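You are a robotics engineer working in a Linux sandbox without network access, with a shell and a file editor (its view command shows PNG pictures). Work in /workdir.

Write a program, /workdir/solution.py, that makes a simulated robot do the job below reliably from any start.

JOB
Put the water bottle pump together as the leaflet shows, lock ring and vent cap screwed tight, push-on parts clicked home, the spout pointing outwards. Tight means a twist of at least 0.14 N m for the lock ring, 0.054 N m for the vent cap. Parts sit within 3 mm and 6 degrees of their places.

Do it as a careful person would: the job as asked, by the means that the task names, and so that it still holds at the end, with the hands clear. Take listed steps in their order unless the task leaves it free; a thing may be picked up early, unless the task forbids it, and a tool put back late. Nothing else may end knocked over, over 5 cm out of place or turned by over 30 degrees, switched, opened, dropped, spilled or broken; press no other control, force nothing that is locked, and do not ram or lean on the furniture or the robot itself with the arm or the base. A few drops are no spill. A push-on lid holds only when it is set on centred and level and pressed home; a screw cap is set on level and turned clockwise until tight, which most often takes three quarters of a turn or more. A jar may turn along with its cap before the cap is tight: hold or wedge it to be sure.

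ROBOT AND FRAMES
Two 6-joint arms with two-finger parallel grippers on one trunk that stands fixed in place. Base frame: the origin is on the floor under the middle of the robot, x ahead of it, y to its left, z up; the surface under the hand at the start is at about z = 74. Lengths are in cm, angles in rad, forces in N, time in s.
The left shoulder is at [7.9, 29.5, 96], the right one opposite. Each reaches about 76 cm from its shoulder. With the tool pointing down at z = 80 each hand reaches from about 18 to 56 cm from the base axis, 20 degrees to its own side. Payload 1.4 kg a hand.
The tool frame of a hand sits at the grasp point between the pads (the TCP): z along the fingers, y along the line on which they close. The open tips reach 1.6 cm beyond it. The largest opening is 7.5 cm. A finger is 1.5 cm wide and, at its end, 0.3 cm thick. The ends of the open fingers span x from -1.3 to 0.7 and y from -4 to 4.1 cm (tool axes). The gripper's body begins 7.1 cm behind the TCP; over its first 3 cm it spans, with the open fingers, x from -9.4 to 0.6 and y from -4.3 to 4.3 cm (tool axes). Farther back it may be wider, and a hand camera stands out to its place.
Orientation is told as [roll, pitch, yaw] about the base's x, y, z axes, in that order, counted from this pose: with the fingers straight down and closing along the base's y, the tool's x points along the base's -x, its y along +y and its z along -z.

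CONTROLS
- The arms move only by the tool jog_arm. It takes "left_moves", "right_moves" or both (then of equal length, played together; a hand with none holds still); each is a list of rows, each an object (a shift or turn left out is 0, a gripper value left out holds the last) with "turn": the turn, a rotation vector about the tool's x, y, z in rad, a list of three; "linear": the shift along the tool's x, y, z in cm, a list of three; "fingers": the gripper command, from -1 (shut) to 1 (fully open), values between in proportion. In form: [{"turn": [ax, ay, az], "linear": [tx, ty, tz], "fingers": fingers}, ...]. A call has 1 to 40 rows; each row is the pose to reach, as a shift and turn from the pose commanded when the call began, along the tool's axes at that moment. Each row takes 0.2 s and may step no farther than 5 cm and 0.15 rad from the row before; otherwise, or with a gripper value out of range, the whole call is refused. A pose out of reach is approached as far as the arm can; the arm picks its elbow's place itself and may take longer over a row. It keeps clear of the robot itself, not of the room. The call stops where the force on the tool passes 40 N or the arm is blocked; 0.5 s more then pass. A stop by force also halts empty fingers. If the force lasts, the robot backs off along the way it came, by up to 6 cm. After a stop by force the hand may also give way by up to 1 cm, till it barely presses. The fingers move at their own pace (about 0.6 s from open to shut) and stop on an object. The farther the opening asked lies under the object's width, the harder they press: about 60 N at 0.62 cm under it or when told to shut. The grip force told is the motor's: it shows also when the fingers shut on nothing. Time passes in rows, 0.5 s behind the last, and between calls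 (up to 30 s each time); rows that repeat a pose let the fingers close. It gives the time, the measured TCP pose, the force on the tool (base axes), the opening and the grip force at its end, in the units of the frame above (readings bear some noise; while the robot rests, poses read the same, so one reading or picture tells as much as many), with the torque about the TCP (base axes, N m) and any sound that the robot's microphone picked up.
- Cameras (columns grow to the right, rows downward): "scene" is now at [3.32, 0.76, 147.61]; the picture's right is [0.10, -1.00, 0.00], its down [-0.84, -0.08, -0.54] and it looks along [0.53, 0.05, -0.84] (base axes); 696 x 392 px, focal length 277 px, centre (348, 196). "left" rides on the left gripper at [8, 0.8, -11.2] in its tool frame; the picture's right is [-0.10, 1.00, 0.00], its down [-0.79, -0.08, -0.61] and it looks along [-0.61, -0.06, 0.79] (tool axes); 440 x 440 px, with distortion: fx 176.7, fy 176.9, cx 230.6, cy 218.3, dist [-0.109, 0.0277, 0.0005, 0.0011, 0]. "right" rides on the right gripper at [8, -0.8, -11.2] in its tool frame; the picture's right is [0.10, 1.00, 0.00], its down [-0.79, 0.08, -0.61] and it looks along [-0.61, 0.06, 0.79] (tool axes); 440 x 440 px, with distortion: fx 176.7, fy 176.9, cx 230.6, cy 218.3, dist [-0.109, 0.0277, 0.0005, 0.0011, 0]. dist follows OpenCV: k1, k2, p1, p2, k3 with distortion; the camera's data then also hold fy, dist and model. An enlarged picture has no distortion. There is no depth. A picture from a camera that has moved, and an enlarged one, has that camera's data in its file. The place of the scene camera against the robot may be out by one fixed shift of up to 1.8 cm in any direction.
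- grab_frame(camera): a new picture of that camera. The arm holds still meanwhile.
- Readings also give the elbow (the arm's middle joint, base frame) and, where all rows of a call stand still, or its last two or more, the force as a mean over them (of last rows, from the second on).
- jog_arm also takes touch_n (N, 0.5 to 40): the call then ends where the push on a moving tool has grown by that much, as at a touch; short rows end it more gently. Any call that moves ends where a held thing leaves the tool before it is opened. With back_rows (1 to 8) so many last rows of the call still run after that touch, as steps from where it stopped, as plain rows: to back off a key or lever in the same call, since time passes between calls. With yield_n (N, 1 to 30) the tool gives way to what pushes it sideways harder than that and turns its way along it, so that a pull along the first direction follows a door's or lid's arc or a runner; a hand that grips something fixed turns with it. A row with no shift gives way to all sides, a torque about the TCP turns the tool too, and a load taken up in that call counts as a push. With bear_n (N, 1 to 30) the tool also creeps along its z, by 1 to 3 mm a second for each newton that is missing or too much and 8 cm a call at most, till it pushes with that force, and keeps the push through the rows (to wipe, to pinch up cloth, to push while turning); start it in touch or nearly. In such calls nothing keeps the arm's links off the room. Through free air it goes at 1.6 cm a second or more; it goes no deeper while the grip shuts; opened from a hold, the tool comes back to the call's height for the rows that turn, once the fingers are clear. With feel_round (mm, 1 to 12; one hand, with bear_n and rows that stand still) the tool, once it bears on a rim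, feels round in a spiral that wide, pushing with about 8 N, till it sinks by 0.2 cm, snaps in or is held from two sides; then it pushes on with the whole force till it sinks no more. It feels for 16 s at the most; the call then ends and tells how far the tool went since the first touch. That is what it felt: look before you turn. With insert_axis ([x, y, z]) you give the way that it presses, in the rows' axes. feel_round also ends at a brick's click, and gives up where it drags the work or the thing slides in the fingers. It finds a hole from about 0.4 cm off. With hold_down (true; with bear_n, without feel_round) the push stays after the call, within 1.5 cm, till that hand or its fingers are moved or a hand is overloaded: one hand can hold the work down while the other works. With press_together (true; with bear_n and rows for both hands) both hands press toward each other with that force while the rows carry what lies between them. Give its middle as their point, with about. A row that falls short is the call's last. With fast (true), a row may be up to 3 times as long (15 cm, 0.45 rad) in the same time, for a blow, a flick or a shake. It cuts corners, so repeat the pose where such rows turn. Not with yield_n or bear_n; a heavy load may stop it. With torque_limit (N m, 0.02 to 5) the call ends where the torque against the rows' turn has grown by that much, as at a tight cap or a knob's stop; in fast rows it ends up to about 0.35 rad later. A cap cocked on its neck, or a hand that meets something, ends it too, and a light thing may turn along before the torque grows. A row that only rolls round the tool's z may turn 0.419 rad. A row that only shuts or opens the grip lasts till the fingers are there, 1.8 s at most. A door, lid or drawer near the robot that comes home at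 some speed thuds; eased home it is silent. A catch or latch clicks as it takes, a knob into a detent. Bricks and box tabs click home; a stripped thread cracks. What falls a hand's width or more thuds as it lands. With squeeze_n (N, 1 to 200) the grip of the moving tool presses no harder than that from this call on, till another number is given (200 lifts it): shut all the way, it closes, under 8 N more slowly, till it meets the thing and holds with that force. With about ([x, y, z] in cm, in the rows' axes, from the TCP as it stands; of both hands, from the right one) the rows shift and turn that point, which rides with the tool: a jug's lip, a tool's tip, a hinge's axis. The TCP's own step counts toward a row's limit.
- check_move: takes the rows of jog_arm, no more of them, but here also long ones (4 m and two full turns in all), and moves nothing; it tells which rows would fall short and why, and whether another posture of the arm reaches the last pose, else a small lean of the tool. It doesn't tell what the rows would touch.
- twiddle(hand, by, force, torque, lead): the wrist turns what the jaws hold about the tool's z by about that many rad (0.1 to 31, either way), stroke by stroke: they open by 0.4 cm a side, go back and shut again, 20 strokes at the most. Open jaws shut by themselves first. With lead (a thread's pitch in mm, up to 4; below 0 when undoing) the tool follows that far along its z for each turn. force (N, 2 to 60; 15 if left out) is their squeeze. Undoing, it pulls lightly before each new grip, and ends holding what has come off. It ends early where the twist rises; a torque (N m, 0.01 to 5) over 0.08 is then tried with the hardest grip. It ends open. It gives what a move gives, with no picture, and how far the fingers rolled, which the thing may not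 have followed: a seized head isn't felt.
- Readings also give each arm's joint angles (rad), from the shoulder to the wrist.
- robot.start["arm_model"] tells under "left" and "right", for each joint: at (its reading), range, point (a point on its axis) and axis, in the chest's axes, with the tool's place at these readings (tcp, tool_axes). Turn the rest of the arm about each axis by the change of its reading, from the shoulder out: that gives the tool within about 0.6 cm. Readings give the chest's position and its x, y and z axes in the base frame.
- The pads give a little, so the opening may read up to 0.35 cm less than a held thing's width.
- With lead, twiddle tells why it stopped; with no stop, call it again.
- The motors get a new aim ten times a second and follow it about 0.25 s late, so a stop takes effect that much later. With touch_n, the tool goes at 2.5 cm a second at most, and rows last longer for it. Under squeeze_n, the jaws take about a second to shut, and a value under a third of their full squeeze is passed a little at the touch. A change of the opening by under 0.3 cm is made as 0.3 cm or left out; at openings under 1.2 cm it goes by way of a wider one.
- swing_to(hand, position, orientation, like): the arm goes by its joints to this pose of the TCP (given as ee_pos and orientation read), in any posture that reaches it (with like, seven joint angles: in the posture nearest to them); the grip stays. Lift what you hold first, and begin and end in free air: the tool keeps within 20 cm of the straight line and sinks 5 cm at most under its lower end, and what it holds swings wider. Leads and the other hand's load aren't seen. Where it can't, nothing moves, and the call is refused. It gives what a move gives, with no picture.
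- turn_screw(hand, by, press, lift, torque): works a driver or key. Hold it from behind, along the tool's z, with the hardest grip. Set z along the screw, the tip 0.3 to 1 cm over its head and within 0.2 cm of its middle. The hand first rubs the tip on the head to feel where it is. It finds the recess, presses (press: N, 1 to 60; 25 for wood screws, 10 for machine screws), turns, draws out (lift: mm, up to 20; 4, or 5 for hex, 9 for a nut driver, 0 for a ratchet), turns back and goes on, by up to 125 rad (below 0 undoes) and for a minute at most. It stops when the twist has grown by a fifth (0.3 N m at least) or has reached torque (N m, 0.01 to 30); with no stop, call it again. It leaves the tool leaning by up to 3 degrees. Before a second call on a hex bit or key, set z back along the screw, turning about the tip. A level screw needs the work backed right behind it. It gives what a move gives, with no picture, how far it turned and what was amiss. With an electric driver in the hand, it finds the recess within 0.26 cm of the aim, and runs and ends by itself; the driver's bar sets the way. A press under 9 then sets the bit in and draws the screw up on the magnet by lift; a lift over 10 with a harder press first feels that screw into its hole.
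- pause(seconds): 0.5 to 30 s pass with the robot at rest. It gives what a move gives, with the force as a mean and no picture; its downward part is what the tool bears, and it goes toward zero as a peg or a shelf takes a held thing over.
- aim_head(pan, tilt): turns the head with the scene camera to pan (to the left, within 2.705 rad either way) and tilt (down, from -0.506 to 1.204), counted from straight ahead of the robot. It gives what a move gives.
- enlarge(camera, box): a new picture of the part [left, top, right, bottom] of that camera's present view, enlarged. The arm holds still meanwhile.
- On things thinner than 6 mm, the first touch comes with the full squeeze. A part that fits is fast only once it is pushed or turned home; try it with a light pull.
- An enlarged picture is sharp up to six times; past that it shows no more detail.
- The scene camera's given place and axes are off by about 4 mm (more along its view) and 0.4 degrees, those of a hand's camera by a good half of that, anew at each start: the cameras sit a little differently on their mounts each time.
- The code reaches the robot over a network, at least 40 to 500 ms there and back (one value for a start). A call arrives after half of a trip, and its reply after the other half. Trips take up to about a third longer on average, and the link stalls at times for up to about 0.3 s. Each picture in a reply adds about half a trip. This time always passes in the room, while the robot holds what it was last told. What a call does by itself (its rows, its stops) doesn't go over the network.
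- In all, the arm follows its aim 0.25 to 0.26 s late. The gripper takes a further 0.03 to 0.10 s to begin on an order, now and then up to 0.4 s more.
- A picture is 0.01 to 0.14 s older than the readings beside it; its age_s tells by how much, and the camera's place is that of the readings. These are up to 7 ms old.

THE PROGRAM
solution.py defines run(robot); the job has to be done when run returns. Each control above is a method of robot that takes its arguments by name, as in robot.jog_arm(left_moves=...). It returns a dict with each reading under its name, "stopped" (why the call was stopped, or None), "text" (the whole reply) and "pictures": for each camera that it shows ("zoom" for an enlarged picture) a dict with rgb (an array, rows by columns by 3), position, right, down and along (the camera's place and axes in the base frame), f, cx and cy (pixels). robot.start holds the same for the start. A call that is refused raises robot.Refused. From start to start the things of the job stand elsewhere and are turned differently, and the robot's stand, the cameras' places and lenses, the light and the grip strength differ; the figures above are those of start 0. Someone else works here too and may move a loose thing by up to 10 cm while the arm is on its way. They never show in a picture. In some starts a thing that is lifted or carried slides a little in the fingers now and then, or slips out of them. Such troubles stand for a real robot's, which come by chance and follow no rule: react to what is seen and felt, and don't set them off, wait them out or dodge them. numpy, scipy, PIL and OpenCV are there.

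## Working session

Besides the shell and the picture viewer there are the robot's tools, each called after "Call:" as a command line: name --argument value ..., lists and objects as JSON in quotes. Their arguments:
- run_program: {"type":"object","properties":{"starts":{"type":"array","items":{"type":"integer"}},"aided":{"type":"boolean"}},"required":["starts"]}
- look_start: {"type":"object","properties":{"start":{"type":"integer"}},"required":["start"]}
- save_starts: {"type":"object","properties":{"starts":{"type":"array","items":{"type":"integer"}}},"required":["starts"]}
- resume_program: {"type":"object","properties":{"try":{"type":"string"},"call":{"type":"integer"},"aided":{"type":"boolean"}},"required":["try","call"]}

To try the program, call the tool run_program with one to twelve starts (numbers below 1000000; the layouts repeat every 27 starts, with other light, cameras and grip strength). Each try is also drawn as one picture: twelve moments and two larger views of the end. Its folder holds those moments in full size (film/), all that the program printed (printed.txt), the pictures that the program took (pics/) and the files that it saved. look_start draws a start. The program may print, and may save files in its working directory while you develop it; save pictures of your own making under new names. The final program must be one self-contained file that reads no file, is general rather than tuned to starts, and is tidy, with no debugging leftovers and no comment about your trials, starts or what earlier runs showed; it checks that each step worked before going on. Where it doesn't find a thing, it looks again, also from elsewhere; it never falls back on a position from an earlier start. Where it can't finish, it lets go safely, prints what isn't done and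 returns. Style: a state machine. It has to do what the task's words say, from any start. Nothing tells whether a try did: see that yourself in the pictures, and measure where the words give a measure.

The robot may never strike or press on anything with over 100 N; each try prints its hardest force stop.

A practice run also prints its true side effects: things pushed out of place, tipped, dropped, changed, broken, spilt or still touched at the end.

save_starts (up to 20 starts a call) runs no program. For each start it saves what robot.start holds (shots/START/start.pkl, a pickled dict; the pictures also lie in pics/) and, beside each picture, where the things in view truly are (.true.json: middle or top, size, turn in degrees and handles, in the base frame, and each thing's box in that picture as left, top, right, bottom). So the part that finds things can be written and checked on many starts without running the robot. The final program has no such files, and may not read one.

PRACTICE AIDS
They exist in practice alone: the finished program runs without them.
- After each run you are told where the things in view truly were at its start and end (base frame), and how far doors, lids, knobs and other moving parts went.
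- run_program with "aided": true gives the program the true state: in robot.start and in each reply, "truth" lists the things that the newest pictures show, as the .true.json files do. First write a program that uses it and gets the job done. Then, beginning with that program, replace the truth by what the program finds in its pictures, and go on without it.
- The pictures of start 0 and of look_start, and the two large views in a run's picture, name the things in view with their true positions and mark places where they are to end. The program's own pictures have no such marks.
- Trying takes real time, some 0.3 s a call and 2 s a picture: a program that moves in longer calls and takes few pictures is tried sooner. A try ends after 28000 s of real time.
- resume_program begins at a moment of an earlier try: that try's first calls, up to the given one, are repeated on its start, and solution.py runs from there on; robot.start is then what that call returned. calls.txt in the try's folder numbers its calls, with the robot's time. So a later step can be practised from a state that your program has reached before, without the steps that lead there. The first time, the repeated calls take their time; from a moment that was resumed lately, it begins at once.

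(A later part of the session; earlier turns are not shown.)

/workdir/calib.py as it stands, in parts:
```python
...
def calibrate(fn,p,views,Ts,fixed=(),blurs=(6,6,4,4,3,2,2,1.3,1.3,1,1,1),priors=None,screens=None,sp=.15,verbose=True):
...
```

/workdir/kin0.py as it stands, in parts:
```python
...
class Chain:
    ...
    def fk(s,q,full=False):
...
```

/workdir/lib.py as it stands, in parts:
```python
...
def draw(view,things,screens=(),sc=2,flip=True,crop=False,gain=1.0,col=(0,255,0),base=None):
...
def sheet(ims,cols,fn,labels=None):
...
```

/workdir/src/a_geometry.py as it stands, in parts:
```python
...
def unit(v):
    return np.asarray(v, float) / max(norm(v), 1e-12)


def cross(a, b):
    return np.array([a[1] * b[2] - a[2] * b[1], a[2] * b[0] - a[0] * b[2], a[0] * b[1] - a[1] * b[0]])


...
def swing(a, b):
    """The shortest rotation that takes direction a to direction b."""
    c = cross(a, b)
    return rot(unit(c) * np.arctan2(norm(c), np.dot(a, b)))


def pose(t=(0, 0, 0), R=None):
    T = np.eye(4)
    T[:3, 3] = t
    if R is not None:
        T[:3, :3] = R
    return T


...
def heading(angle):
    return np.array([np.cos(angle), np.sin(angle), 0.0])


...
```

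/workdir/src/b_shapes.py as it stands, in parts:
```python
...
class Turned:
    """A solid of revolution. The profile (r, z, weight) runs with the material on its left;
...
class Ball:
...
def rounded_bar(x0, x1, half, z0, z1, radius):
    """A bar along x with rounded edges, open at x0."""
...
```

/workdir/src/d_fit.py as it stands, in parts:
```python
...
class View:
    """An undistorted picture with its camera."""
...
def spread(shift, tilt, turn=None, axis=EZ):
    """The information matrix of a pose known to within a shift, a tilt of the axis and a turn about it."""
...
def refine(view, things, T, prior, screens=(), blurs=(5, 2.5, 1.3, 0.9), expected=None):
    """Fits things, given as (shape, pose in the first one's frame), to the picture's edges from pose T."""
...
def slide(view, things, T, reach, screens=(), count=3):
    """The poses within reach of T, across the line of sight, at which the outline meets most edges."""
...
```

View /workdir/tmp/a.png

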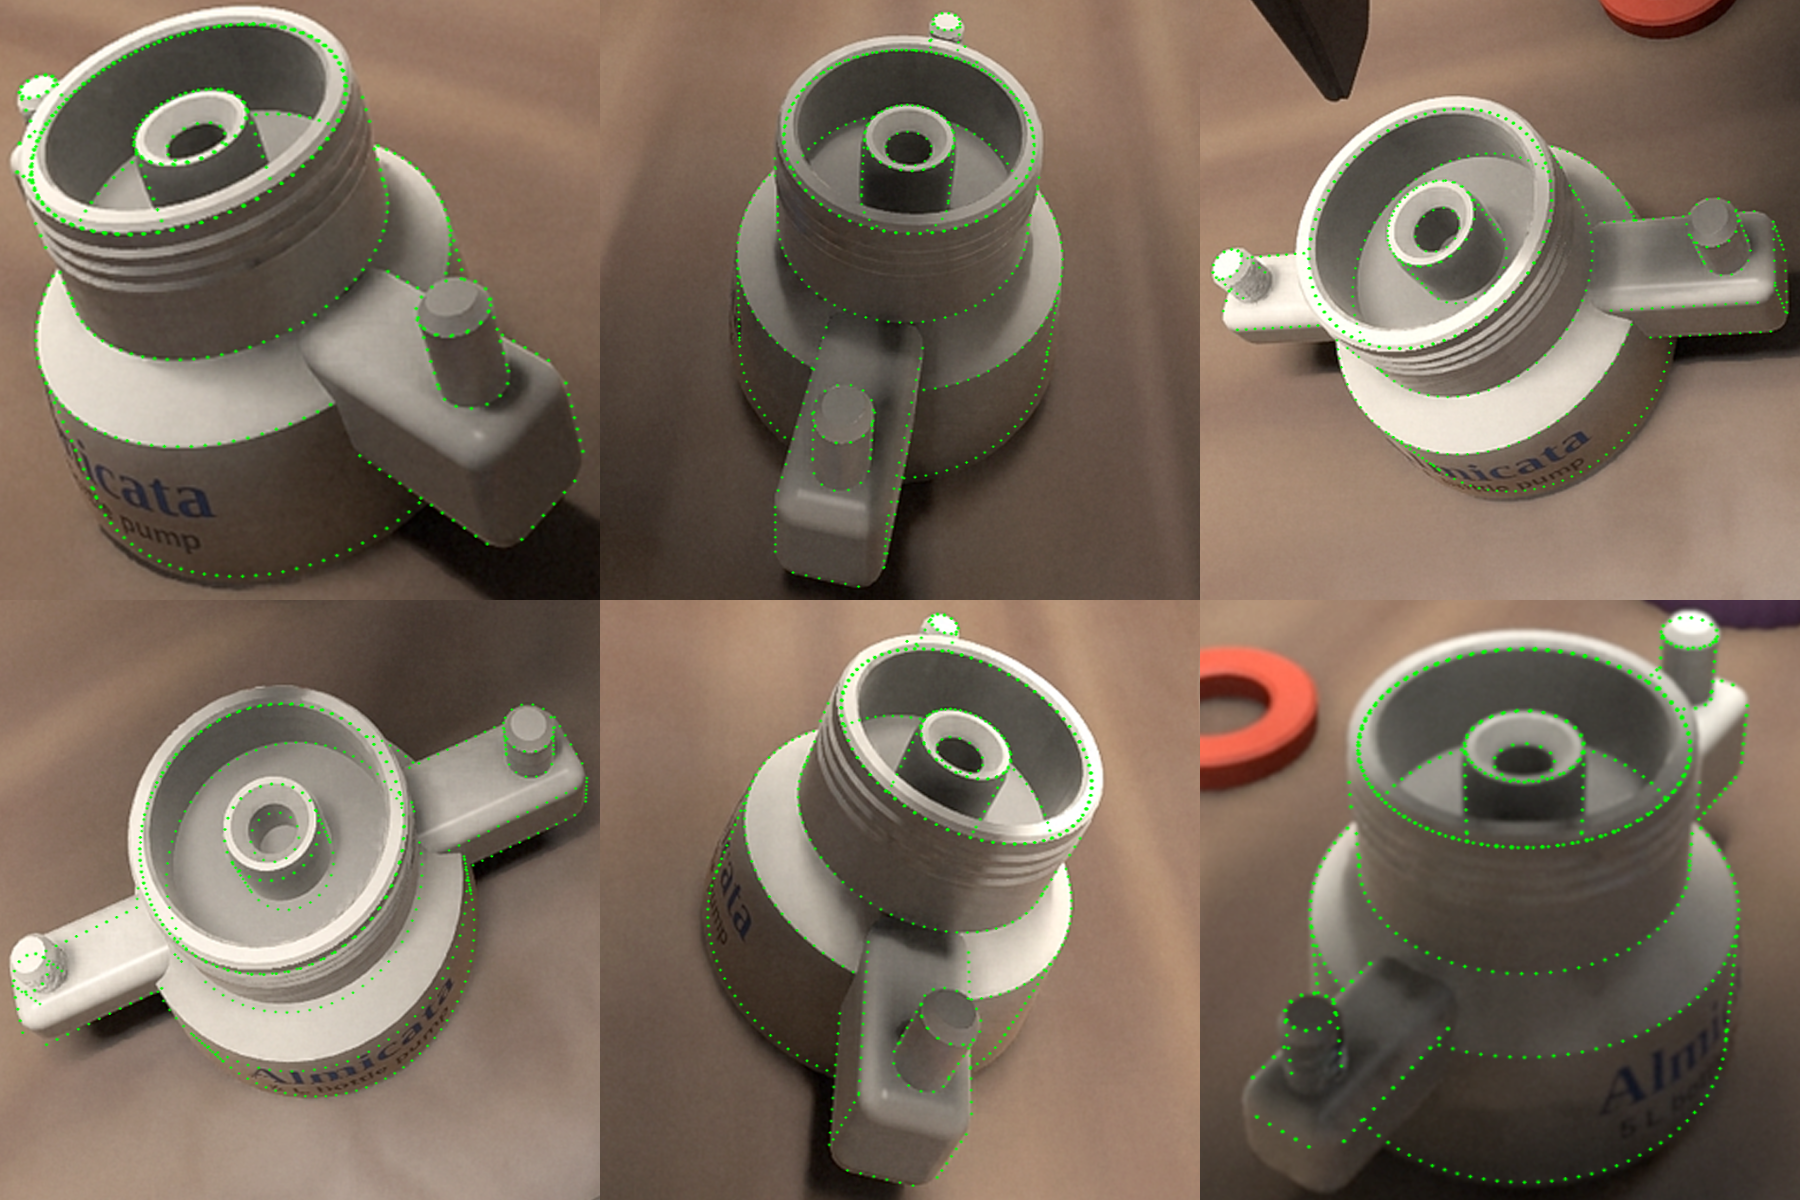

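```bash
cd /workdir; cat > models0.py <<'EOF'
from lib import *
def body(p):
    return [Turned([(0,0,0),(p['rb0'],0,.5),(p['rb'],p['zb'],1),(p['rn'],p['zc'],.6),(p['rn'],p['zch'],.5),(p['rto'],p['H'],.5),(p['rti'],p['H'],.3),(p['ri'],p['zi'],.7),(p['ri'],p['zf'],.7),(p['rbo'],p['zf'],.7),(p['rbo'],p['zbo'],1),(p['rbi'],p['zbo'],.6),(p['rh'],p['zh'],1),(p['rh'],3.0,0),(0,3.0,0)]),
      Turned([(p['ro'],p['zo1'],.4),(p['ro'],p['zos'],.5),(p['ro2'],p['zos2'],.5),(0,p['zos2'],0)],pose((p['xo'],0,0))),
      Turned([(p['rv'],p['zv1'],.2),(p['rv'],p['zvs'],.5),(p['rv2'],p['zvs2'],.5),(0,p['zvs2'],0)],pose((-p['xv'],0,0)),outline=.4),
      *rounded_bar(2,p['xoe'],p['wo'],p['zo0'],p['zo1'],p['rr']),*rounded_bar(-2,-p['xve'],p['wv'],p['zv0'],p['zv1'],p['rr'])]
P={'body':dict(rb0=3.4,rb=3.22,zb=2.6,rn=2.45,zc=3.4,zch=5.7,H=5.8,rto=2.35,rti=2.22,ri=2.13,zi=5.68,zf=3.9,rbo=.85,zbo=5.45,rbi=.68,rh=.44,zh=5.15,
  ro=.45,zo1=3.4,zos=4.5,ro2=.33,zos2=4.7,xo=5.05,rv=.38,zv1=3.3,zvs=4.3,rv2=.28,zvs2=4.45,xv=4.85,xoe=5.9,wo=.87,zo0=1.5,rr=.24,xve=5.6,wv=.77,zv0=2.2)}
EOF
cat > cal_body.py <<'EOF'
from models0 import *
from calib import *
S=pickle.load(open('runs/007_start0/shots.pkl','rb'))
p=P['body']
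sh=body(p); ims=[];lab=[]
T0=pose((49,1.4,74),rot([0,0,np.radians(-98)]))
ids=[i for i,s in enumerate(S) if s['tag']=='pump body' and s['hand']=='right']; V=[View(S[i]['pic']) for i in ids]; Ts=[]
for v in V:
    th=[(sh,np.eye(4))]
    Ts.append(max([refine(v,th,T,spread(2,.1)) for T in slide(v,th,T0,3)],key=lambda f:f.score).T)
rim=('rto','rti','zi','zch','ro2','rv2','rbi','zos','zvs')
p,Ts=calibrate(body,p,V,Ts,fixed=('xoe',)+rim,blurs=(2,2,1.5,1.5,1,1,1))
p,Ts=calibrate(body,p,V,Ts,fixed=('xoe',),blurs=(.8,)*8)
sh=body(p); pickle.dump((p,ids,Ts),open('tmp/body.pkl','wb'))
sheet([draw(V[k],[(sh,Ts[k])],crop=600,gain=1.2) for k in (0,1,3,4,6,7)],3,'tmp/a.png')
EOF
time python3 cal_body.py
```

```text
score 0.748 {'rb0': 3.401, 'rb': 3.207, 'zb': 2.57, 'rn': 2.458, 'zc': 3.385, 'zch': 5.7, 'H': 5.782, 'rto': 2.35, 'rti': 2.22, 'ri': 2.08, 'zi': 5.68, 'zf': 3.956, 'rbo': 0.842, 'zbo': 5.386, 'rbi': 0.68, 'rh': 0.438, 'zh': 5.081, 'ro': 0.454, 'zo1': 3.355, 'zos': 4.5, 'ro2': 0.33, 'zos2': 4.795, 'xo': 5.008, 'rv': 0.323, 'zv1': 3.164, 'zvs': 4.3, 'rv2': 0.28, 'zvs2': 4.292, 'xv': 4.783, 'xoe': 5.9, 'wo': 0.882, 'zo0': 1.378, 'rr': 0.307, 'xve': 5.549, 'wv': 0.761, 'zv0': 1.775}
score 0.799 {'rb0': 3.42, 'rb': 3.217, 'zb': 2.575, 'rn': 2.467, 'zc': 3.389, 'zch': 5.684, 'H': 5.79, 'rto': 2.401, 'rti': 2.157, 'ri': 2.095, 'zi': 5.67, 'zf': 3.961, 'rbo': 0.84, 'zbo': 5.387, 'rbi': 0.691, 'rh': 0.44, 'zh': 5.083, 'ro': 0.458, 'zo1': 3.373, 'zos': 4.586, 'ro2': 0.325, 'zos2': 4.799, 'xo': 5.033, 'rv': 0.302, 'zv1': 3.161, 'zvs': 4.28, 'rv2': 0.303, 'zvs2': 4.28, 'xv': 4.837, 'xoe': 5.9, 'wo': 0.88, 'zo0': 1.393, 'rr': 0.299, 'xve': 5.586, 'wv': 0.767, 'zv0': 1.779}
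real	0m23.951s
user	0m23.932s
sys	0m0.188s
```

View /workdir/tmp/a.png

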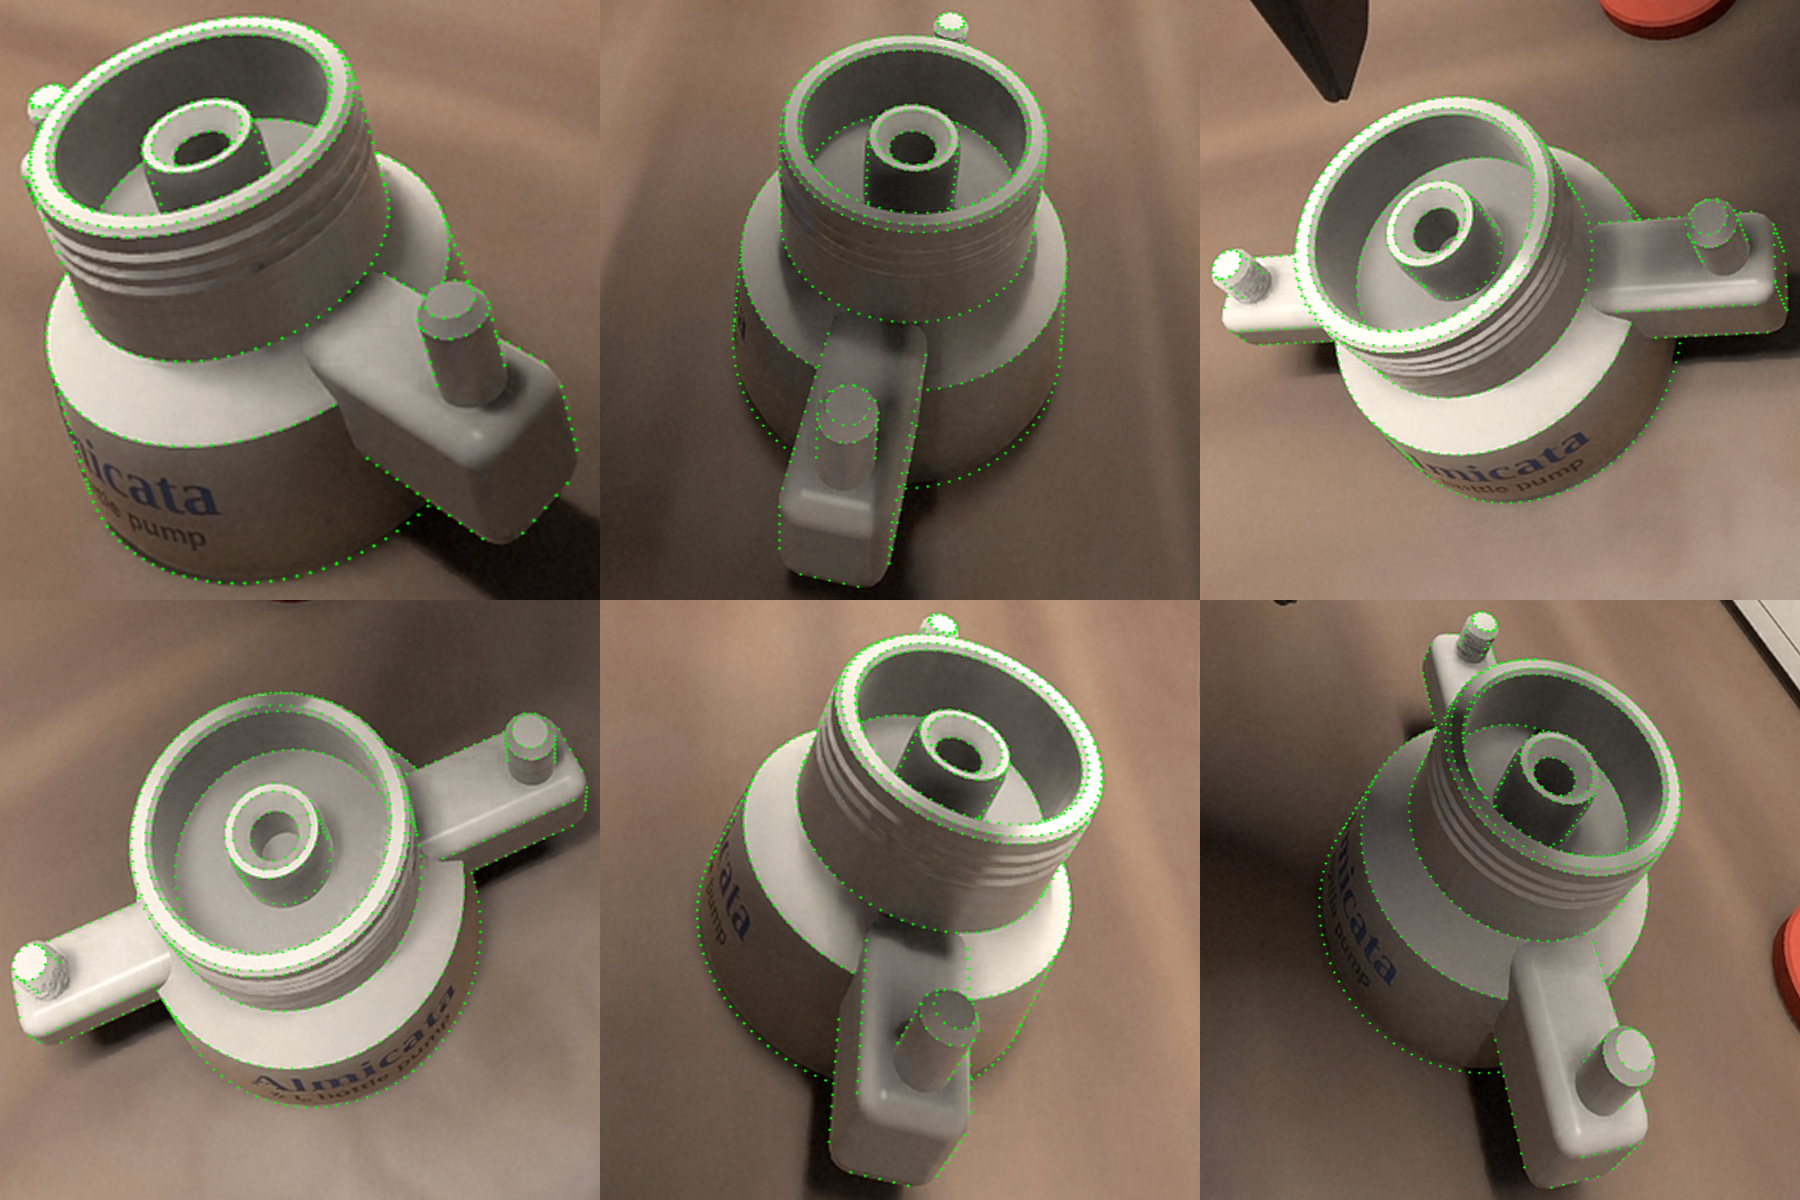

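```bash
cd /workdir; cat >> models0.py <<'EOF'
SIDE=rot([0,np.pi/2,0])
def seal(p): return [Turned([(p['ri'],0,.5),(p['r'],0,.5),(p['r'],p['H'],1),(p['ri'],p['H'],1),(p['ri'],0,0)])]
def cage(p): return [Turned([(p['ri'],0,0),(p['r0'],0,.6),(p['r0'],p['z0'],.5),(p['r'],p['z0']+.001,0),(p['r'],p['H'],1),(0,p['H'],0)])]
def bellows(p):
    prof=[(0,0,0),(p['r0'],0,.5),(p['r0'],p['z0'],1),(p['rin'],p['z0']+.001,0)]
    for i in range(6): prof+=[(p['rin'],p['z1']+p['dz']*(i-.5),0),(p['r'],p['z1']+p['dz']*i,.6 if i<5 else 1)]
    return [Turned(prof+[(p['rs0'],p['zs0'],.5),(p['rs'],p['zs0']+.001,.5),(p['rs'],p['zs'],.6),(p['rs2'],p['H'],.6),(0,p['H'],0)])]
def lock(p): return [Turned([(p['rb'],0,0),(p['r0'],0,.5),(p['r0'],p['H']-.1,0),(p['r'],p['H'],1),(p['ri'],p['H'],1),(p['ri'],p['zi'],.5),(p['rb'],p['zi']-.001,0),(p['rb'],0,0)],outline=.6)]
def cap(p): return [Turned([(0,0,0),(p['r0'],0,.5),(p['r0'],p['H']-.1,0),(p['r'],p['H'],1),(0,p['H'],0)],outline=.6)]
def pipe(p): return [Turned([(0,1.4,0),(p['rh'],1.399,0),(p['rh'],p['zh'],.4),(p['rh2'],0,.5),(p['r0'],0,1),(p['r0'],p['z0'],.6),(p['r1'],p['z1'],.8),(p['r1'],p['z2'],.8),(p['r2'],p['z2']+.001,.3),(p['r2'],p['z3'],.4),(p['r3'],p['H'],.6),(0,p['H'],0)])]
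def spout(p): return [Turned([(0,1.4,0),(p['rh'],1.399,0),(p['rh'],.15,.3),(p['rh2'],0,.5),(p['r0'],0,1),(p['r0'],p['z0'],.6),(p['r1'],p['H'],.5),(0,p['H'],0)]),
     Turned([(p['rt'],0,0),(p['rt'],p['L'],0)],pose((0,0,p['zt']),SIDE)),
     Turned([(0,p['zn'],0),(p['rn0'],p['zn'],1),(p['rn'],p['zn1'],.3),(p['rn2'],p['zn2'],.5),(0,p['zn2'],0)],pose((p['L'],0,0)))]
def top(p): return [Turned([(0,0,0),(p['r'],0,.6),(p['r'],p['z0'],1),(p['r1'],p['H'],.6),(p['ra'],p['H'],1),(p['rb'],p['H'],1),(p['rc'],p['H'],1),(0,p['H'],0)])]
def dish(p): return [Turned([(0,0,0),(1.6,0,0),(p['r'],p['H']-.1,0),(p['r'],p['H'],1),(0,.4,0)],outline=0),Ball((0,0,p['zb']),p['rball'])]
P.update({'seal ring':dict(r=2.0,H=.7,ri=1.1),'valve cage':dict(ri=.9,r0=1.3,z0=.7,r=1.2,H=2.6),
 'bellows':dict(r0=2.0,z0=.9,rin=1.35,r=1.7,z1=1.6,dz=.8,rs0=1.3,zs0=6.1,rs=.8,zs=7.0,rs2=.65,H=7.2),
 'lock ring':dict(rb=2.5,r0=2.9,r=2.82,H=1.9,ri=1.85,zi=1.65),'vent cap':dict(r0=1.1,r=1.05,H=1.6),
 'riser pipe':dict(rh=.48,zh=.15,rh2=.62,r0=.95,z0=1.6,r1=.7,z1=1.9,z2=4.9,r2=.46,z3=5.8,r3=.33,H=6.0),
 'spout':dict(rh=.48,rh2=.62,r0=.95,z0=2.5,r1=.8,H=2.7,rt=.5,L=6.05,zt=1.9,zn=-.1,rn0=.5,rn=.6,zn1=2.2,rn2=.4,zn2=2.45),
 'press top':dict(r=2.6,z0=1.55,r1=2.2,H=2.0,ra=.85,rb=.65,rc=.28),'valve ball':dict(r=2.7,H=1.1,zb=1.2,rball=.8)})
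M={'pump body':body,'seal ring':seal,'valve cage':cage,'bellows':bellows,'lock ring':lock,'vent cap':cap,'riser pipe':pipe,'spout':spout,'press top':top,'valve ball':dish}
EOF
cat > cal_parts.py <<'EOF'
from models0 import *
from calib import *
S=pickle.load(open('runs/007_start0/shots.pkl','rb'))
TR={t['name']:t for t in json.load(open('shots/0/pics/000_scene.true.json'))['things']}
def up(n): return pose((*TR[n]['centre'][:2],74))
u=unit([.13,1,-.07]); T0={n:up(n) for n in M if n in TR}
T0['riser pipe']=pose(np.array([41.4,-2.6,74.8])-3*u,swing(EZ,u))
x=heading(np.radians(129)); z=heading(np.radians(39)); T0['spout']=pose(np.array([34.4,1,74.9])-2.85*x-1.35*z,np.array([x,cross(z,x),z]).T)
FIX={'seal ring':('r',),'valve cage':('H','ri'),'bellows':('H',),'lock ring':('r0','rb'),'vent cap':('H',),'riser pipe':('H',),'spout':('L','rh','rh2'),'press top':('r',),'valve ball':('r',)}
ims=[];lab=[]
for n in sys.argv[1:]:
    p=P[n]; fn=M[n]; sh=fn(p)
    ids=[i for i,s in enumerate(S) if s['tag']==n] if n!='seal ring' else [36,39,40,41,42,43]
    V=[View(S[i]['pic']) for i in ids]; Ts=[]
    for v in V:
        th=[(sh,np.eye(4))]
        Ts.append(max([refine(v,th,T,spread(.7,.05)) for T in slide(v,th,T0[n],2.5)],key=lambda f:f.score).T)
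    print(n,end=' ')
    pr=[spread(1,.05)]*len(V)
    p,Ts=calibrate(fn,p,V,Ts,fixed=FIX[n],blurs=(3,2.5,2,2,1.5,1.5,1,1,1,1),priors=pr)
    sh=fn(p)
    for k in {'riser pipe':(1,5,6),'spout':(1,4,6),'seal ring':(1,2,3)}.get(n,(0,1,2)): ims.append(draw(V[k],[(sh,Ts[k])],crop=400,gain=1.4,sc=2)); lab.append(ids[k])
sheet(ims,len(ims)//3 if len(ims)>9 else 3,'tmp/a.png',lab) if 0 else sheet([ims[i] for j in range(3) for i in range(j,len(ims),3)],len(ims)//3,'tmp/a.png')
EOF
python3 cal_parts.py 'seal ring' 'valve cage' 'bellows' 'lock ring' 'vent cap'; cp tmp/a.png tmp/b.png;  python3 cal_parts.py 'riser pipe' spout 'press top' 'valve ball'
```

```text
seal ring score 0.942 {'r': 2.0, 'H': 0.64, 'ri': 1.11}
valve cage score 0.697 {'ri': 0.9, 'r0': 1.285, 'z0': 0.784, 'r': 1.231, 'H': 2.6}
bellows score 0.449 {'r0': 2.08, 'z0': 0.779, 'rin': 1.252, 'r': 1.849, 'z1': 1.48, 'dz': 0.825, 'rs0': 1.391, 'zs0': 6.184, 'rs': 0.887, 'zs': 6.99, 'rs2': 0.711, 'H': 7.2}
lock ring score 0.877 {'rb': 2.5, 'r0': 2.9, 'r': 2.835, 'H': 1.869, 'ri': 1.908, 'zi': 1.474}
vent cap score 0.915 {'r0': 1.103, 'r': 1.053, 'H': 1.6}
riser pipe score 0.833 {'rh': 0.489, 'zh': 0.097, 'rh2': 0.596, 'r0': 0.956, 'z0': 1.611, 'r1': 0.705, 'z1': 1.807, 'z2': 4.807, 'r2': 0.467, 'z3': 5.802, 'r3': 0.312, 'H': 6.0}
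spout score 0.756 {'rh': 0.48, 'rh2': 0.62, 'r0': 0.959, 'z0': 2.622, 'r1': 0.709, 'H': 2.834, 'rt': 0.496, 'L': 6.05, 'zt': 2.028, 'zn': 0.009, 'rn0': 0.525, 'rn': 0.61, 'zn1': 2.377, 'rn2': 0.443, 'zn2': 2.644}
press top score 0.842 {'r': 2.6, 'z0': 1.496, 'r1': 2.1, 'H': 1.926, 'ra': 0.853, 'rb': 0.679, 'rc': 0.284}
valve ball score 0.821 {'r': 2.7, 'H': 1.039, 'zb': 1.266, 'rball': 0.794}
```

View /workdir/tmp/b.png

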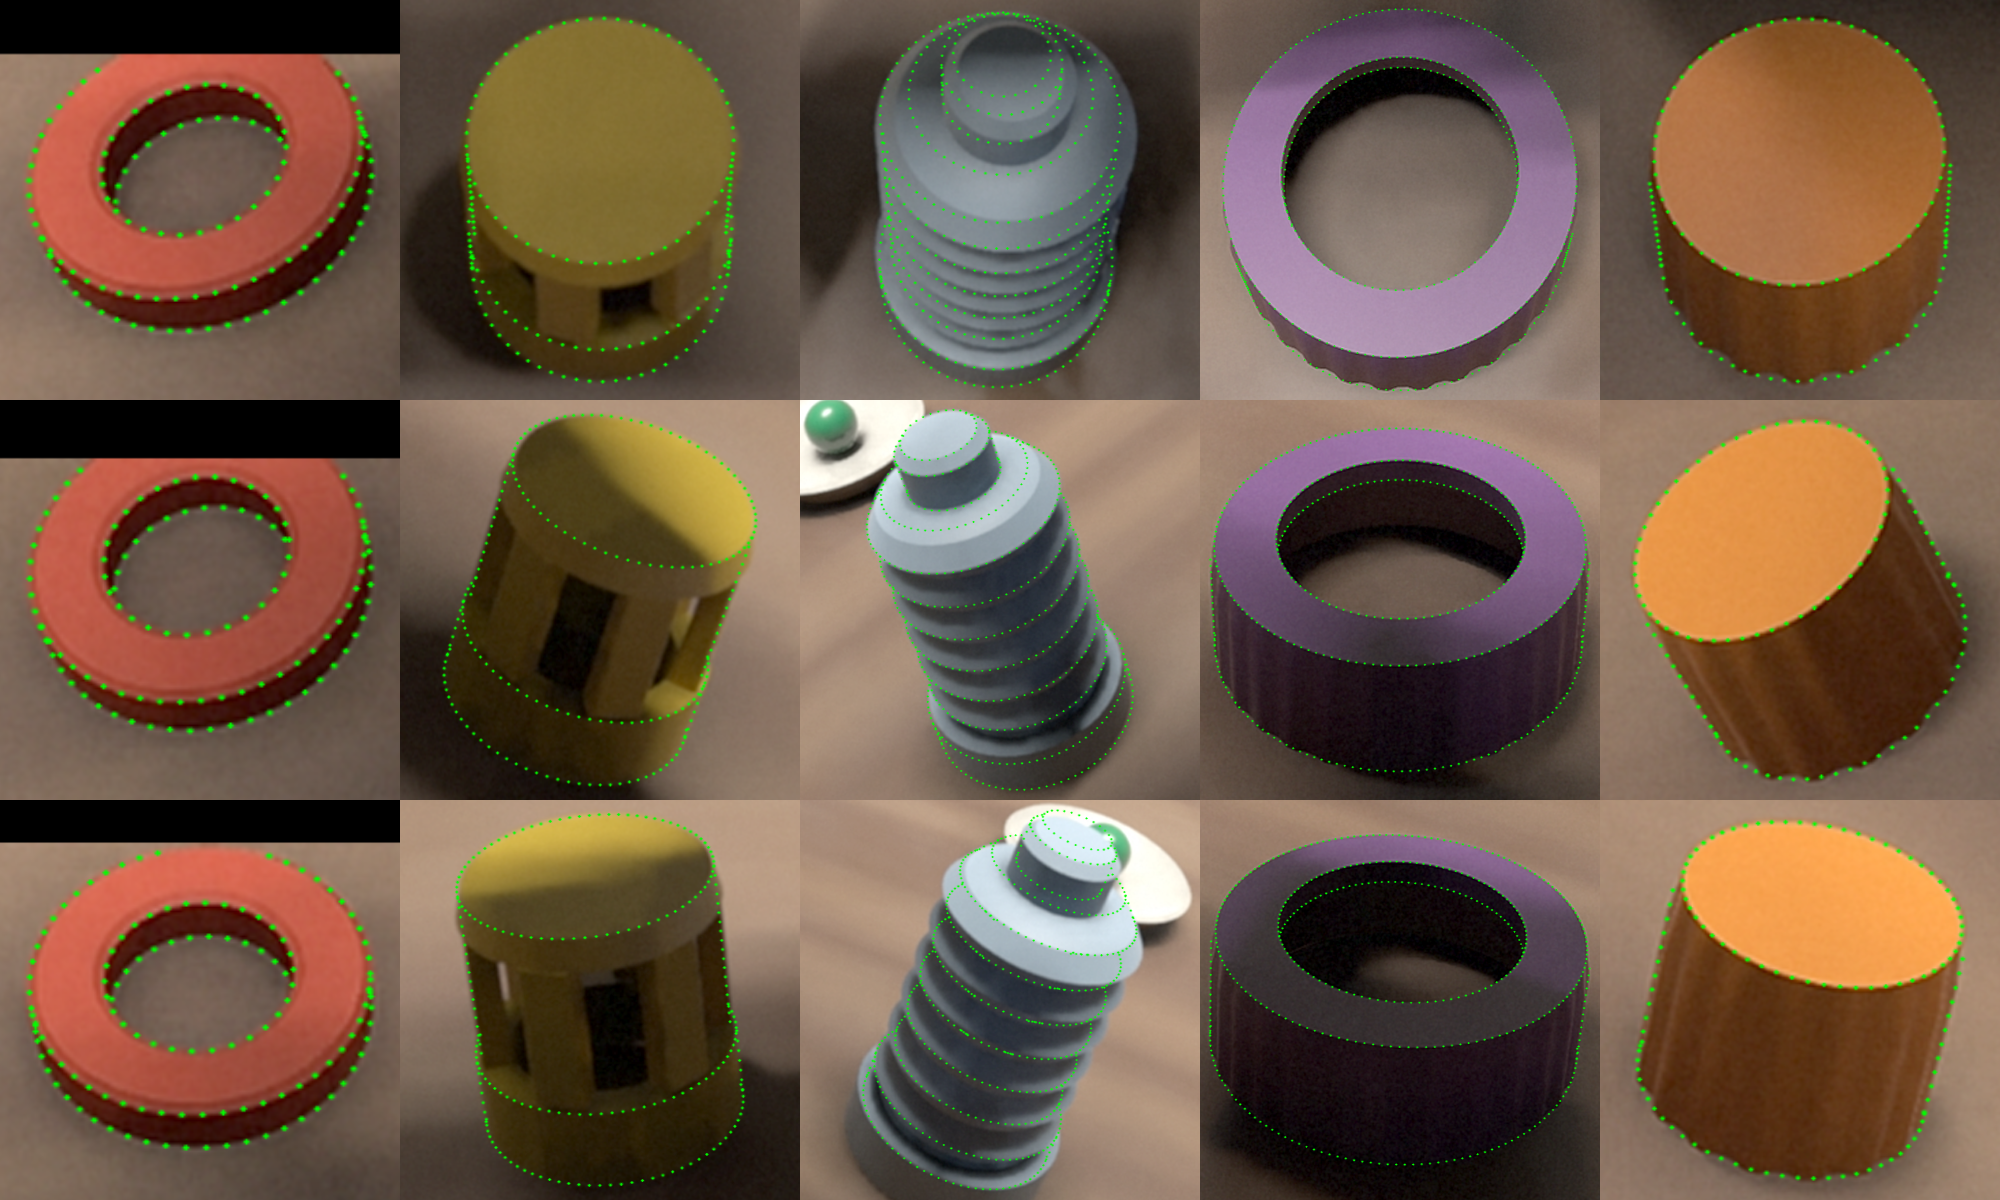

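View /workdir/tmp/a.png

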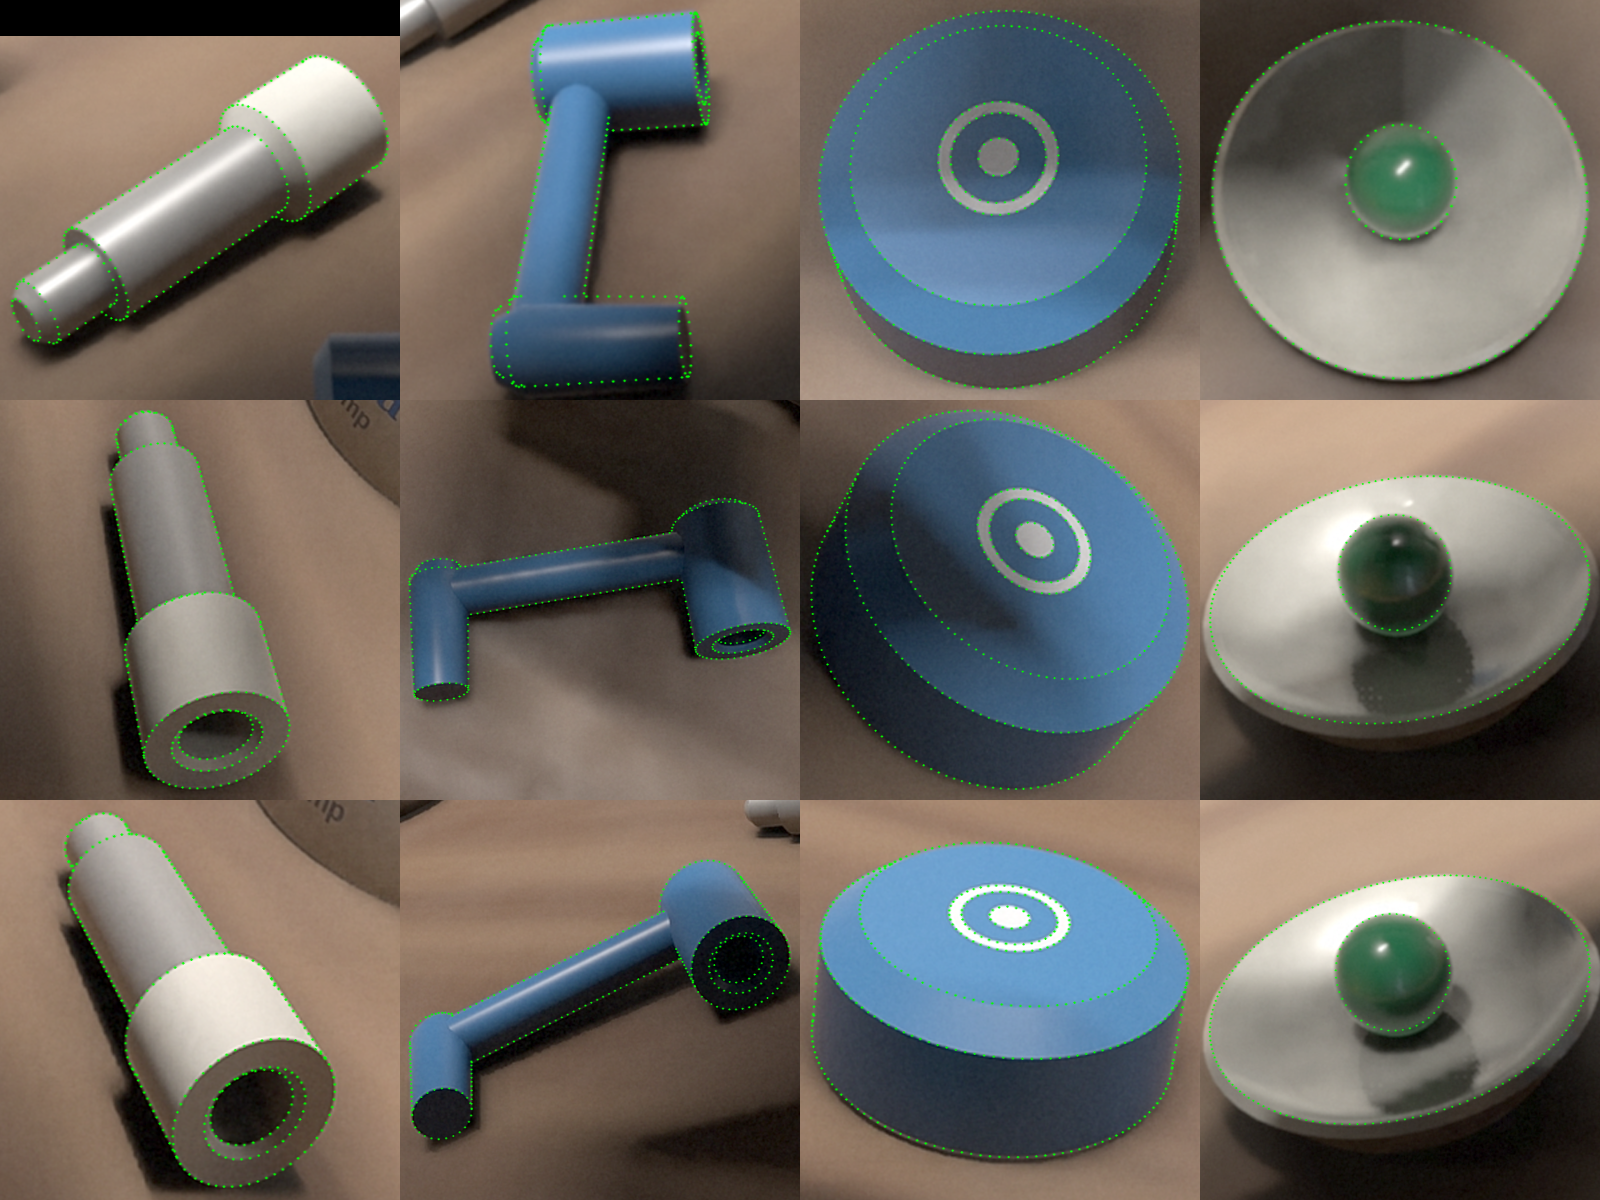

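```bash
cd /workdir; cat >> models0.py <<'EOF'
def seal(p): return [Turned([(p['ri']+.1,0,0),(p['r']-.1,0,0),(p['r'],p['c0'],.5),(p['r'],p['H']-p['c'],1),(p['r']-p['c2'],p['H'],.5),(p['ri']+p['c2'],p['H'],.5),(p['ri'],p['H']-p['c'],1),(p['ri'],p['c0'],.5),(p['ri']+.1,0,0)])]
def cage(p): return [Turned([(p['ri'],0,0),(p['r0'],0,.6),(p['r0'],p['z0'],.4),(p['r1'],p['z0']+.001,0),(p['r1'],p['z1'],0),(p['r'],p['z1']+.001,.4),(p['r'],p['H'],1),(0,p['H'],0)])]
def bellows(p):
    prof=[(0,0,0),(p['r0'],0,.5),(p['r0'],p['z0'],1),(p['rin'],p['z0']+.001,0)]
    for i in range(6): prof+=[(p['rin'],p['z1']+p['dz']*(i-.5),0),(p['r'],p['z1']+p['dz']*i,.6 if i<5 else 1)]
    return [Turned(prof+[(p['rs0'],p['zs0'],.5),(p['rs'],p['zs1'],.6),(p['rs'],p['zs'],.8),(p['rs2'],p['H'],.6),(0,p['H'],0)])]
def dish(p): return [Turned([(0,0,0),(1.9,0,0),(p['r'],p['z0'],.7),(p['ri'],p['H'],.7),(0,.4,0)],outline=0),Ball((0,0,p['zb']),p['rball'])]
M.update({'seal ring':seal,'valve cage':cage,'bellows':bellows,'valve ball':dish})
P.update({'seal ring':dict(r=2.0,H=.8,ri=1.1,c0=.08,c=.1,c2=.1),'valve cage':dict(ri=.9,r0=1.3,z0=.8,r1=1.2,z1=2.2,r=1.25,H=2.6),
 'bellows':dict(r0=2.0,z0=.9,rin=1.4,r=1.8,z1=1.5,dz=.8,rs0=1.5,zs0=5.9,zs1=6.2,rs=.85,zs=7.0,rs2=.68,H=7.2),'valve ball':dict(r=2.68,z0=.9,ri=2.58,H=1.08,zb=1.2,rball=.8)})
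EOF
sed -i "s/'valve ball':('r',)/'valve ball':('rball','zb')/; s/'bellows':('H',)/'bellows':('H',)/; s/blurs=(3,2.5,2,2,1.5,1.5,1,1,1,1)/blurs=(1.5,1.5,1.2,1,1,1,1,1,.8,.8,.8)/; s/spread(.7,.05)) for T in slide(v,th,T0\[n\],2.5)/spread(.7,.05)) for T in slide(v,th,T0[n],2.5,count=6)/" cal_parts.py
python3 cal_parts.py 'seal ring' 'valve cage' 'bellows' 'valve ball'; python3 -c "
import cv2; a=cv2.imread('/workdir/tmp/a.png'); cv2.imwrite('/workdir/tmp/a.png',a[400:])"
cat > kinerr.py <<'EOF'
from models0 import *
import kin0
S=pickle.load(open('runs/007_start0/shots.pkl','rb')); p,_,_=pickle.load(open('tmp/body.pkl','rb')); sh=body(p); th=[(sh,np.eye(4))]
st=pickle.load(open('shots/0/start.pkl','rb'))
T0=pose((49,1.4,74),rot([0,0,np.radians(-98)])); T0[:3,3]-=0.15*T0[:3,0]
for h in ('left','right'):
    C=kin0.Chain(st,h); D=[]
    for s in S:
        if s['tag']!='pump body' or s['hand']!=h: continue
        v=View(s['pic']); f=max([refine(v,th,T,spread(2,.1)) for T in slide(v,th,T0,3)],key=lambda f:f.score)
        Tr=pose(*s['pose']); Tt=T0@inv(f.T)@Tr; e=gap(Tt,Tr); J=C.fk(s['q'],True)[2]; dq=np.linalg.solve(J,e)
        D.append((s['q'],e,dq,J)); print(h[0],'%.2f'%f.score,s['q'].round(2),e[:3].round(2),np.degrees(e[3:]).round(1),(dq*1000).round(),np.sign(s['qc']-s['q']).astype(int))
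EOF
python3 kinerr.py
```

```text
seal ring score 0.954 {'r': 2.0, 'H': 0.759, 'ri': 1.109, 'c0': 0.12, 'c': 0.001, 'c2': -0.003}
valve cage score 0.74 {'ri': 0.9, 'r0': 1.273, 'z0': 0.79, 'r1': 1.245, 'z1': 2.203, 'r': 1.197, 'H': 2.6}
bellows score 0.76 {'r0': 2.034, 'z0': 0.964, 'rin': 1.301, 'r': 1.871, 'z1': 1.535, 'dz': 0.81, 'rs0': 1.591, 'zs0': 5.989, 'zs1': 6.202, 'rs': 0.905, 'zs': 6.994, 'rs2': 0.723, 'H': 7.2}
valve ball score 0.748 {'r': 2.731, 'z0': 0.917, 'ri': 2.614, 'H': 1.039, 'zb': 1.2, 'rball': 0.8}
l 0.79 [ 0.32  0.64  1.42  0.76  1.13 -0.14] [-0.08  0.89 -0.44] [ 1.3  3.6 -0.8] [-18.  57. -85. 110.  -8. -34.] [-1  1 -1 -1 -1 -1]
l 0.70 [ 0.71  1.01  0.72  1.18  1.71 -0.38] [ 0.27  1.21 -0.52] [ 2.7  3.5 -0.9] [ -22.   94. -162.  140.  -12.  -36.] [-1  1 -1  1  1 -1]
l 0.70 [ 0.51  0.66  1.45  0.68  1.4  -0.47] [-0.12  1.28 -0.78] [ 2.7  4.  -0.9] [-21.  56. -78. 112.  -6. -39.] [-1 -1  1 -1 -1 -1]
l 0.68 [ 0.59  0.9   0.92  1.06  1.41 -0.91] [ 0.43  1.28 -0.57] [ 2.   3.6 -0.6] [ -28.   85. -143.  135.  -15.  -36.] [ 1  1 -1  1  1 -1]
l 0.74 [0.52 0.92 0.77 1.25 1.53 0.53] [-0.27  0.88 -0.36] [ 2.   3.3 -1.4] [ -12.   73. -123.  118.   -6.  -35.] [-1  1 -1  1  1  1]
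l 0.75 [0.49 0.59 1.65 0.56 1.54 1.05] [-0.66  0.89 -0.92] [ 2.4  3.9 -1.4] [-11.  41. -49.  90.  -7. -35.] [-1 -1  1 -1  1  1]
l 0.72 [ 0.69  0.55  1.79  0.28  1.62 -0.76] [ 0.35  1.48 -1.17] [ 3.2  3.7 -0.9] [-35.  45. -56.  94. -25. -45.] [ 1 -1  1 -1  1 -1]
l 0.74 [0.61 0.53 1.62 0.56 1.66 0.26] [-0.13  1.07 -0.97] [ 2.8  3.4 -1.7] [-19.  44. -48.  75. -15. -46.] [-1 -1 -1  1  1  1]
l 0.71 [ 0.68  0.69  1.37  0.72  1.59 -1.08] [ 0.54  1.49 -0.7 ] [ 3.   3.3 -0.6] [-32.  53. -80. 105. -10. -41.] [ 1  1 -1  1 -1 -1]
l 0.64 [0.59 0.6  1.61 0.48 1.64 0.29] [-0.26  1.16 -1.04] [ 2.8  3.6 -1.8] [-19.  43. -48.  81. -17. -48.] [-1 -1  1 -1  1  1]
l 0.79 [0.51 0.64 1.34 0.81 1.57 0.75] [-0.15  0.91 -0.67] [ 2.3  2.8 -1.3] [-13.  43. -57.  76.  -1. -38.] [-1  1 -1  1 -1  1]
l 0.74 [ 0.78  0.59  1.57  0.6   1.8  -0.75] [ 0.41  1.54 -0.97] [ 3.2  3.4 -0.8] [-34.  40. -42.  74. -19. -44.] [ 1 -1  1 -1  1 -1]
l 0.71 [ 0.51  0.67  1.43  0.64  1.32 -0.82] [ 0.28  1.29 -0.83] [ 2.6  3.2 -0.6] [-24.  57. -83. 106.  -3. -38.] [-1  1 -1  1 -1 -1]
l 0.74 [0.7  0.66 1.47 0.68 1.92 0.92] [-0.01  1.37 -1.  ] [ 3.2  3.7 -1.1] [-25.  45. -52.  77. -14. -45.] [ 1 -1  1  1  1  1]
l 0.77 [0.46 0.99 0.71 1.23 1.51 0.76] [-1.15  1.55 -1.96] [ 3.6  6.3 -0.4] [ -15.   96. -113.  144.    2.  -23.] [-1  1 -1  1 -1 -1]
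l 0.73 [0.28 0.76 1.42 0.71 1.13 0.58] [ 0.01  0.62 -0.23] [ 1.1  3.2 -0.7] [-12.  51. -88. 107.  -3. -27.] [-1 -1  1 -1 -1 -1]
r 0.84 [ 0.45  0.61  1.52  0.56  1.26 -0.04] [ 0.3  -0.43 -0.35] [-0.8  2.6 -2.3] [-11.  35. -52.  54.   7.  30.] [ 1  1 -1 -1 -1  1]
r 0.75 [ 0.55  0.84  1.04  0.96  1.25 -0.97] [ 0.12 -0.42 -0.39] [-0.8  2.3 -3.3] [ -9.  34. -52.  41.   6.  53.] [ 1  1 -1  1  1 -1]
r 0.74 [ 0.59  0.95  0.76  1.18  1.38 -0.85] [ 0.15 -0.38 -0.33] [-0.7  1.8 -2.7] [ -9.  47. -77.  55.   2.  39.] [ 1  1 -1  1  1  1]
r 0.82 [0.45 0.91 1.01 1.03 1.36 0.61] [ 0.31 -0.5  -0.56] [-1.1  2.2 -2. ] [-12.  48. -68.  58.   6.  23.] [-1 -1  1 -1 -1  1]
r 0.80 [0.52 1.02 0.7  1.26 1.52 1.08] [ 0.53 -0.71 -0.36] [-0.7  1.8 -2.5] [-18.  55. -92.  69.   0.  27.] [ 1  1 -1  1  1  1]
r 0.79 [0.56 1.02 0.68 1.27 1.55 0.78] [ 0.46 -0.66 -0.44] [-0.8  1.7 -2.9] [-17.  53. -83.  62.   2.  34.] [ 1 -1 -1  1  1 -1]
r 0.82 [ 0.67  0.53  1.68  0.46  1.56 -0.8 ] [ 0.06 -0.55 -0.7 ] [-0.5  2.3 -3. ] [-12.  30. -31.  38.   3.  43.] [ 1 -1  1 -1 -1 -1]
r 0.80 [ 0.79  0.74  1.33  0.64  1.81 -0.39] [ 0.37 -0.43 -0.51] [-0.1  1.2 -2.1] [-14.  27. -35.  30.  -2.  27.] [ 1  1 -1  1  1  1]
r 0.80 [ 0.87  0.73  1.42  0.63  1.94 -0.44] [ 0.24 -0.49 -0.73] [-0.2  1.3 -2.3] [-14.  29. -28.  28.  -4.  31.] [ 1 -1  1 -1  1 -1]
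r 0.81 [ 0.87  0.71  1.45  0.59  1.97 -0.4 ] [ 0.36 -0.54 -0.67] [-0.3  1.1 -2. ] [-16.  27. -26.  24.  -2.  24.] [ 1 -1  1 -1  1  1]
r 0.78 [ 0.53  0.8   1.01  1.    1.41 -0.39] [ 0.38 -0.51 -0.34] [-0.9  1.4 -2.8] [-11.  38. -57.  43.  14.  37.] [ 1  1 -1  1 -1  1]
r 0.81 [ 0.77  0.59  1.58  0.57  1.68 -0.94] [ 0.03 -0.55 -0.77] [-0.4  2.  -2.7] [-12.  27. -25.  32.  -4.  39.] [ 1 -1  1 -1  1 -1]
r 0.84 [0.73 0.53 1.63 0.55 1.83 0.7 ] [ 0.32 -0.49 -0.55] [-0.4  1.6 -1.6] [-16.  25. -25.  29.  -7.  17.] [-1 -1  1 -1  1  1]
r 0.81 [0.58 0.76 1.12 0.94 1.64 0.84] [ 0.71 -0.58 -0.38] [-0.6  0.9 -2.4] [-16.  32. -45.  32.   9.  24.] [-1  1 -1  1 -1  1]
r 0.76 [ 0.58  1.11  0.46  1.32  1.46 -0.38] [ 0.28 -0.54 -0.37] [-0.9  1.5 -3.1] [ -12.   95. -173.  104.    9.   42.] [ 1  1 -1  1 -1 -1]
r 0.83 [0.58 0.54 1.62 0.57 1.57 0.69] [ 0.2  -0.58 -0.62] [-0.6  2.3 -1.7] [-16.  30. -31.  40.  -6.  17.] [-1 -1  1 -1  1  1]
```

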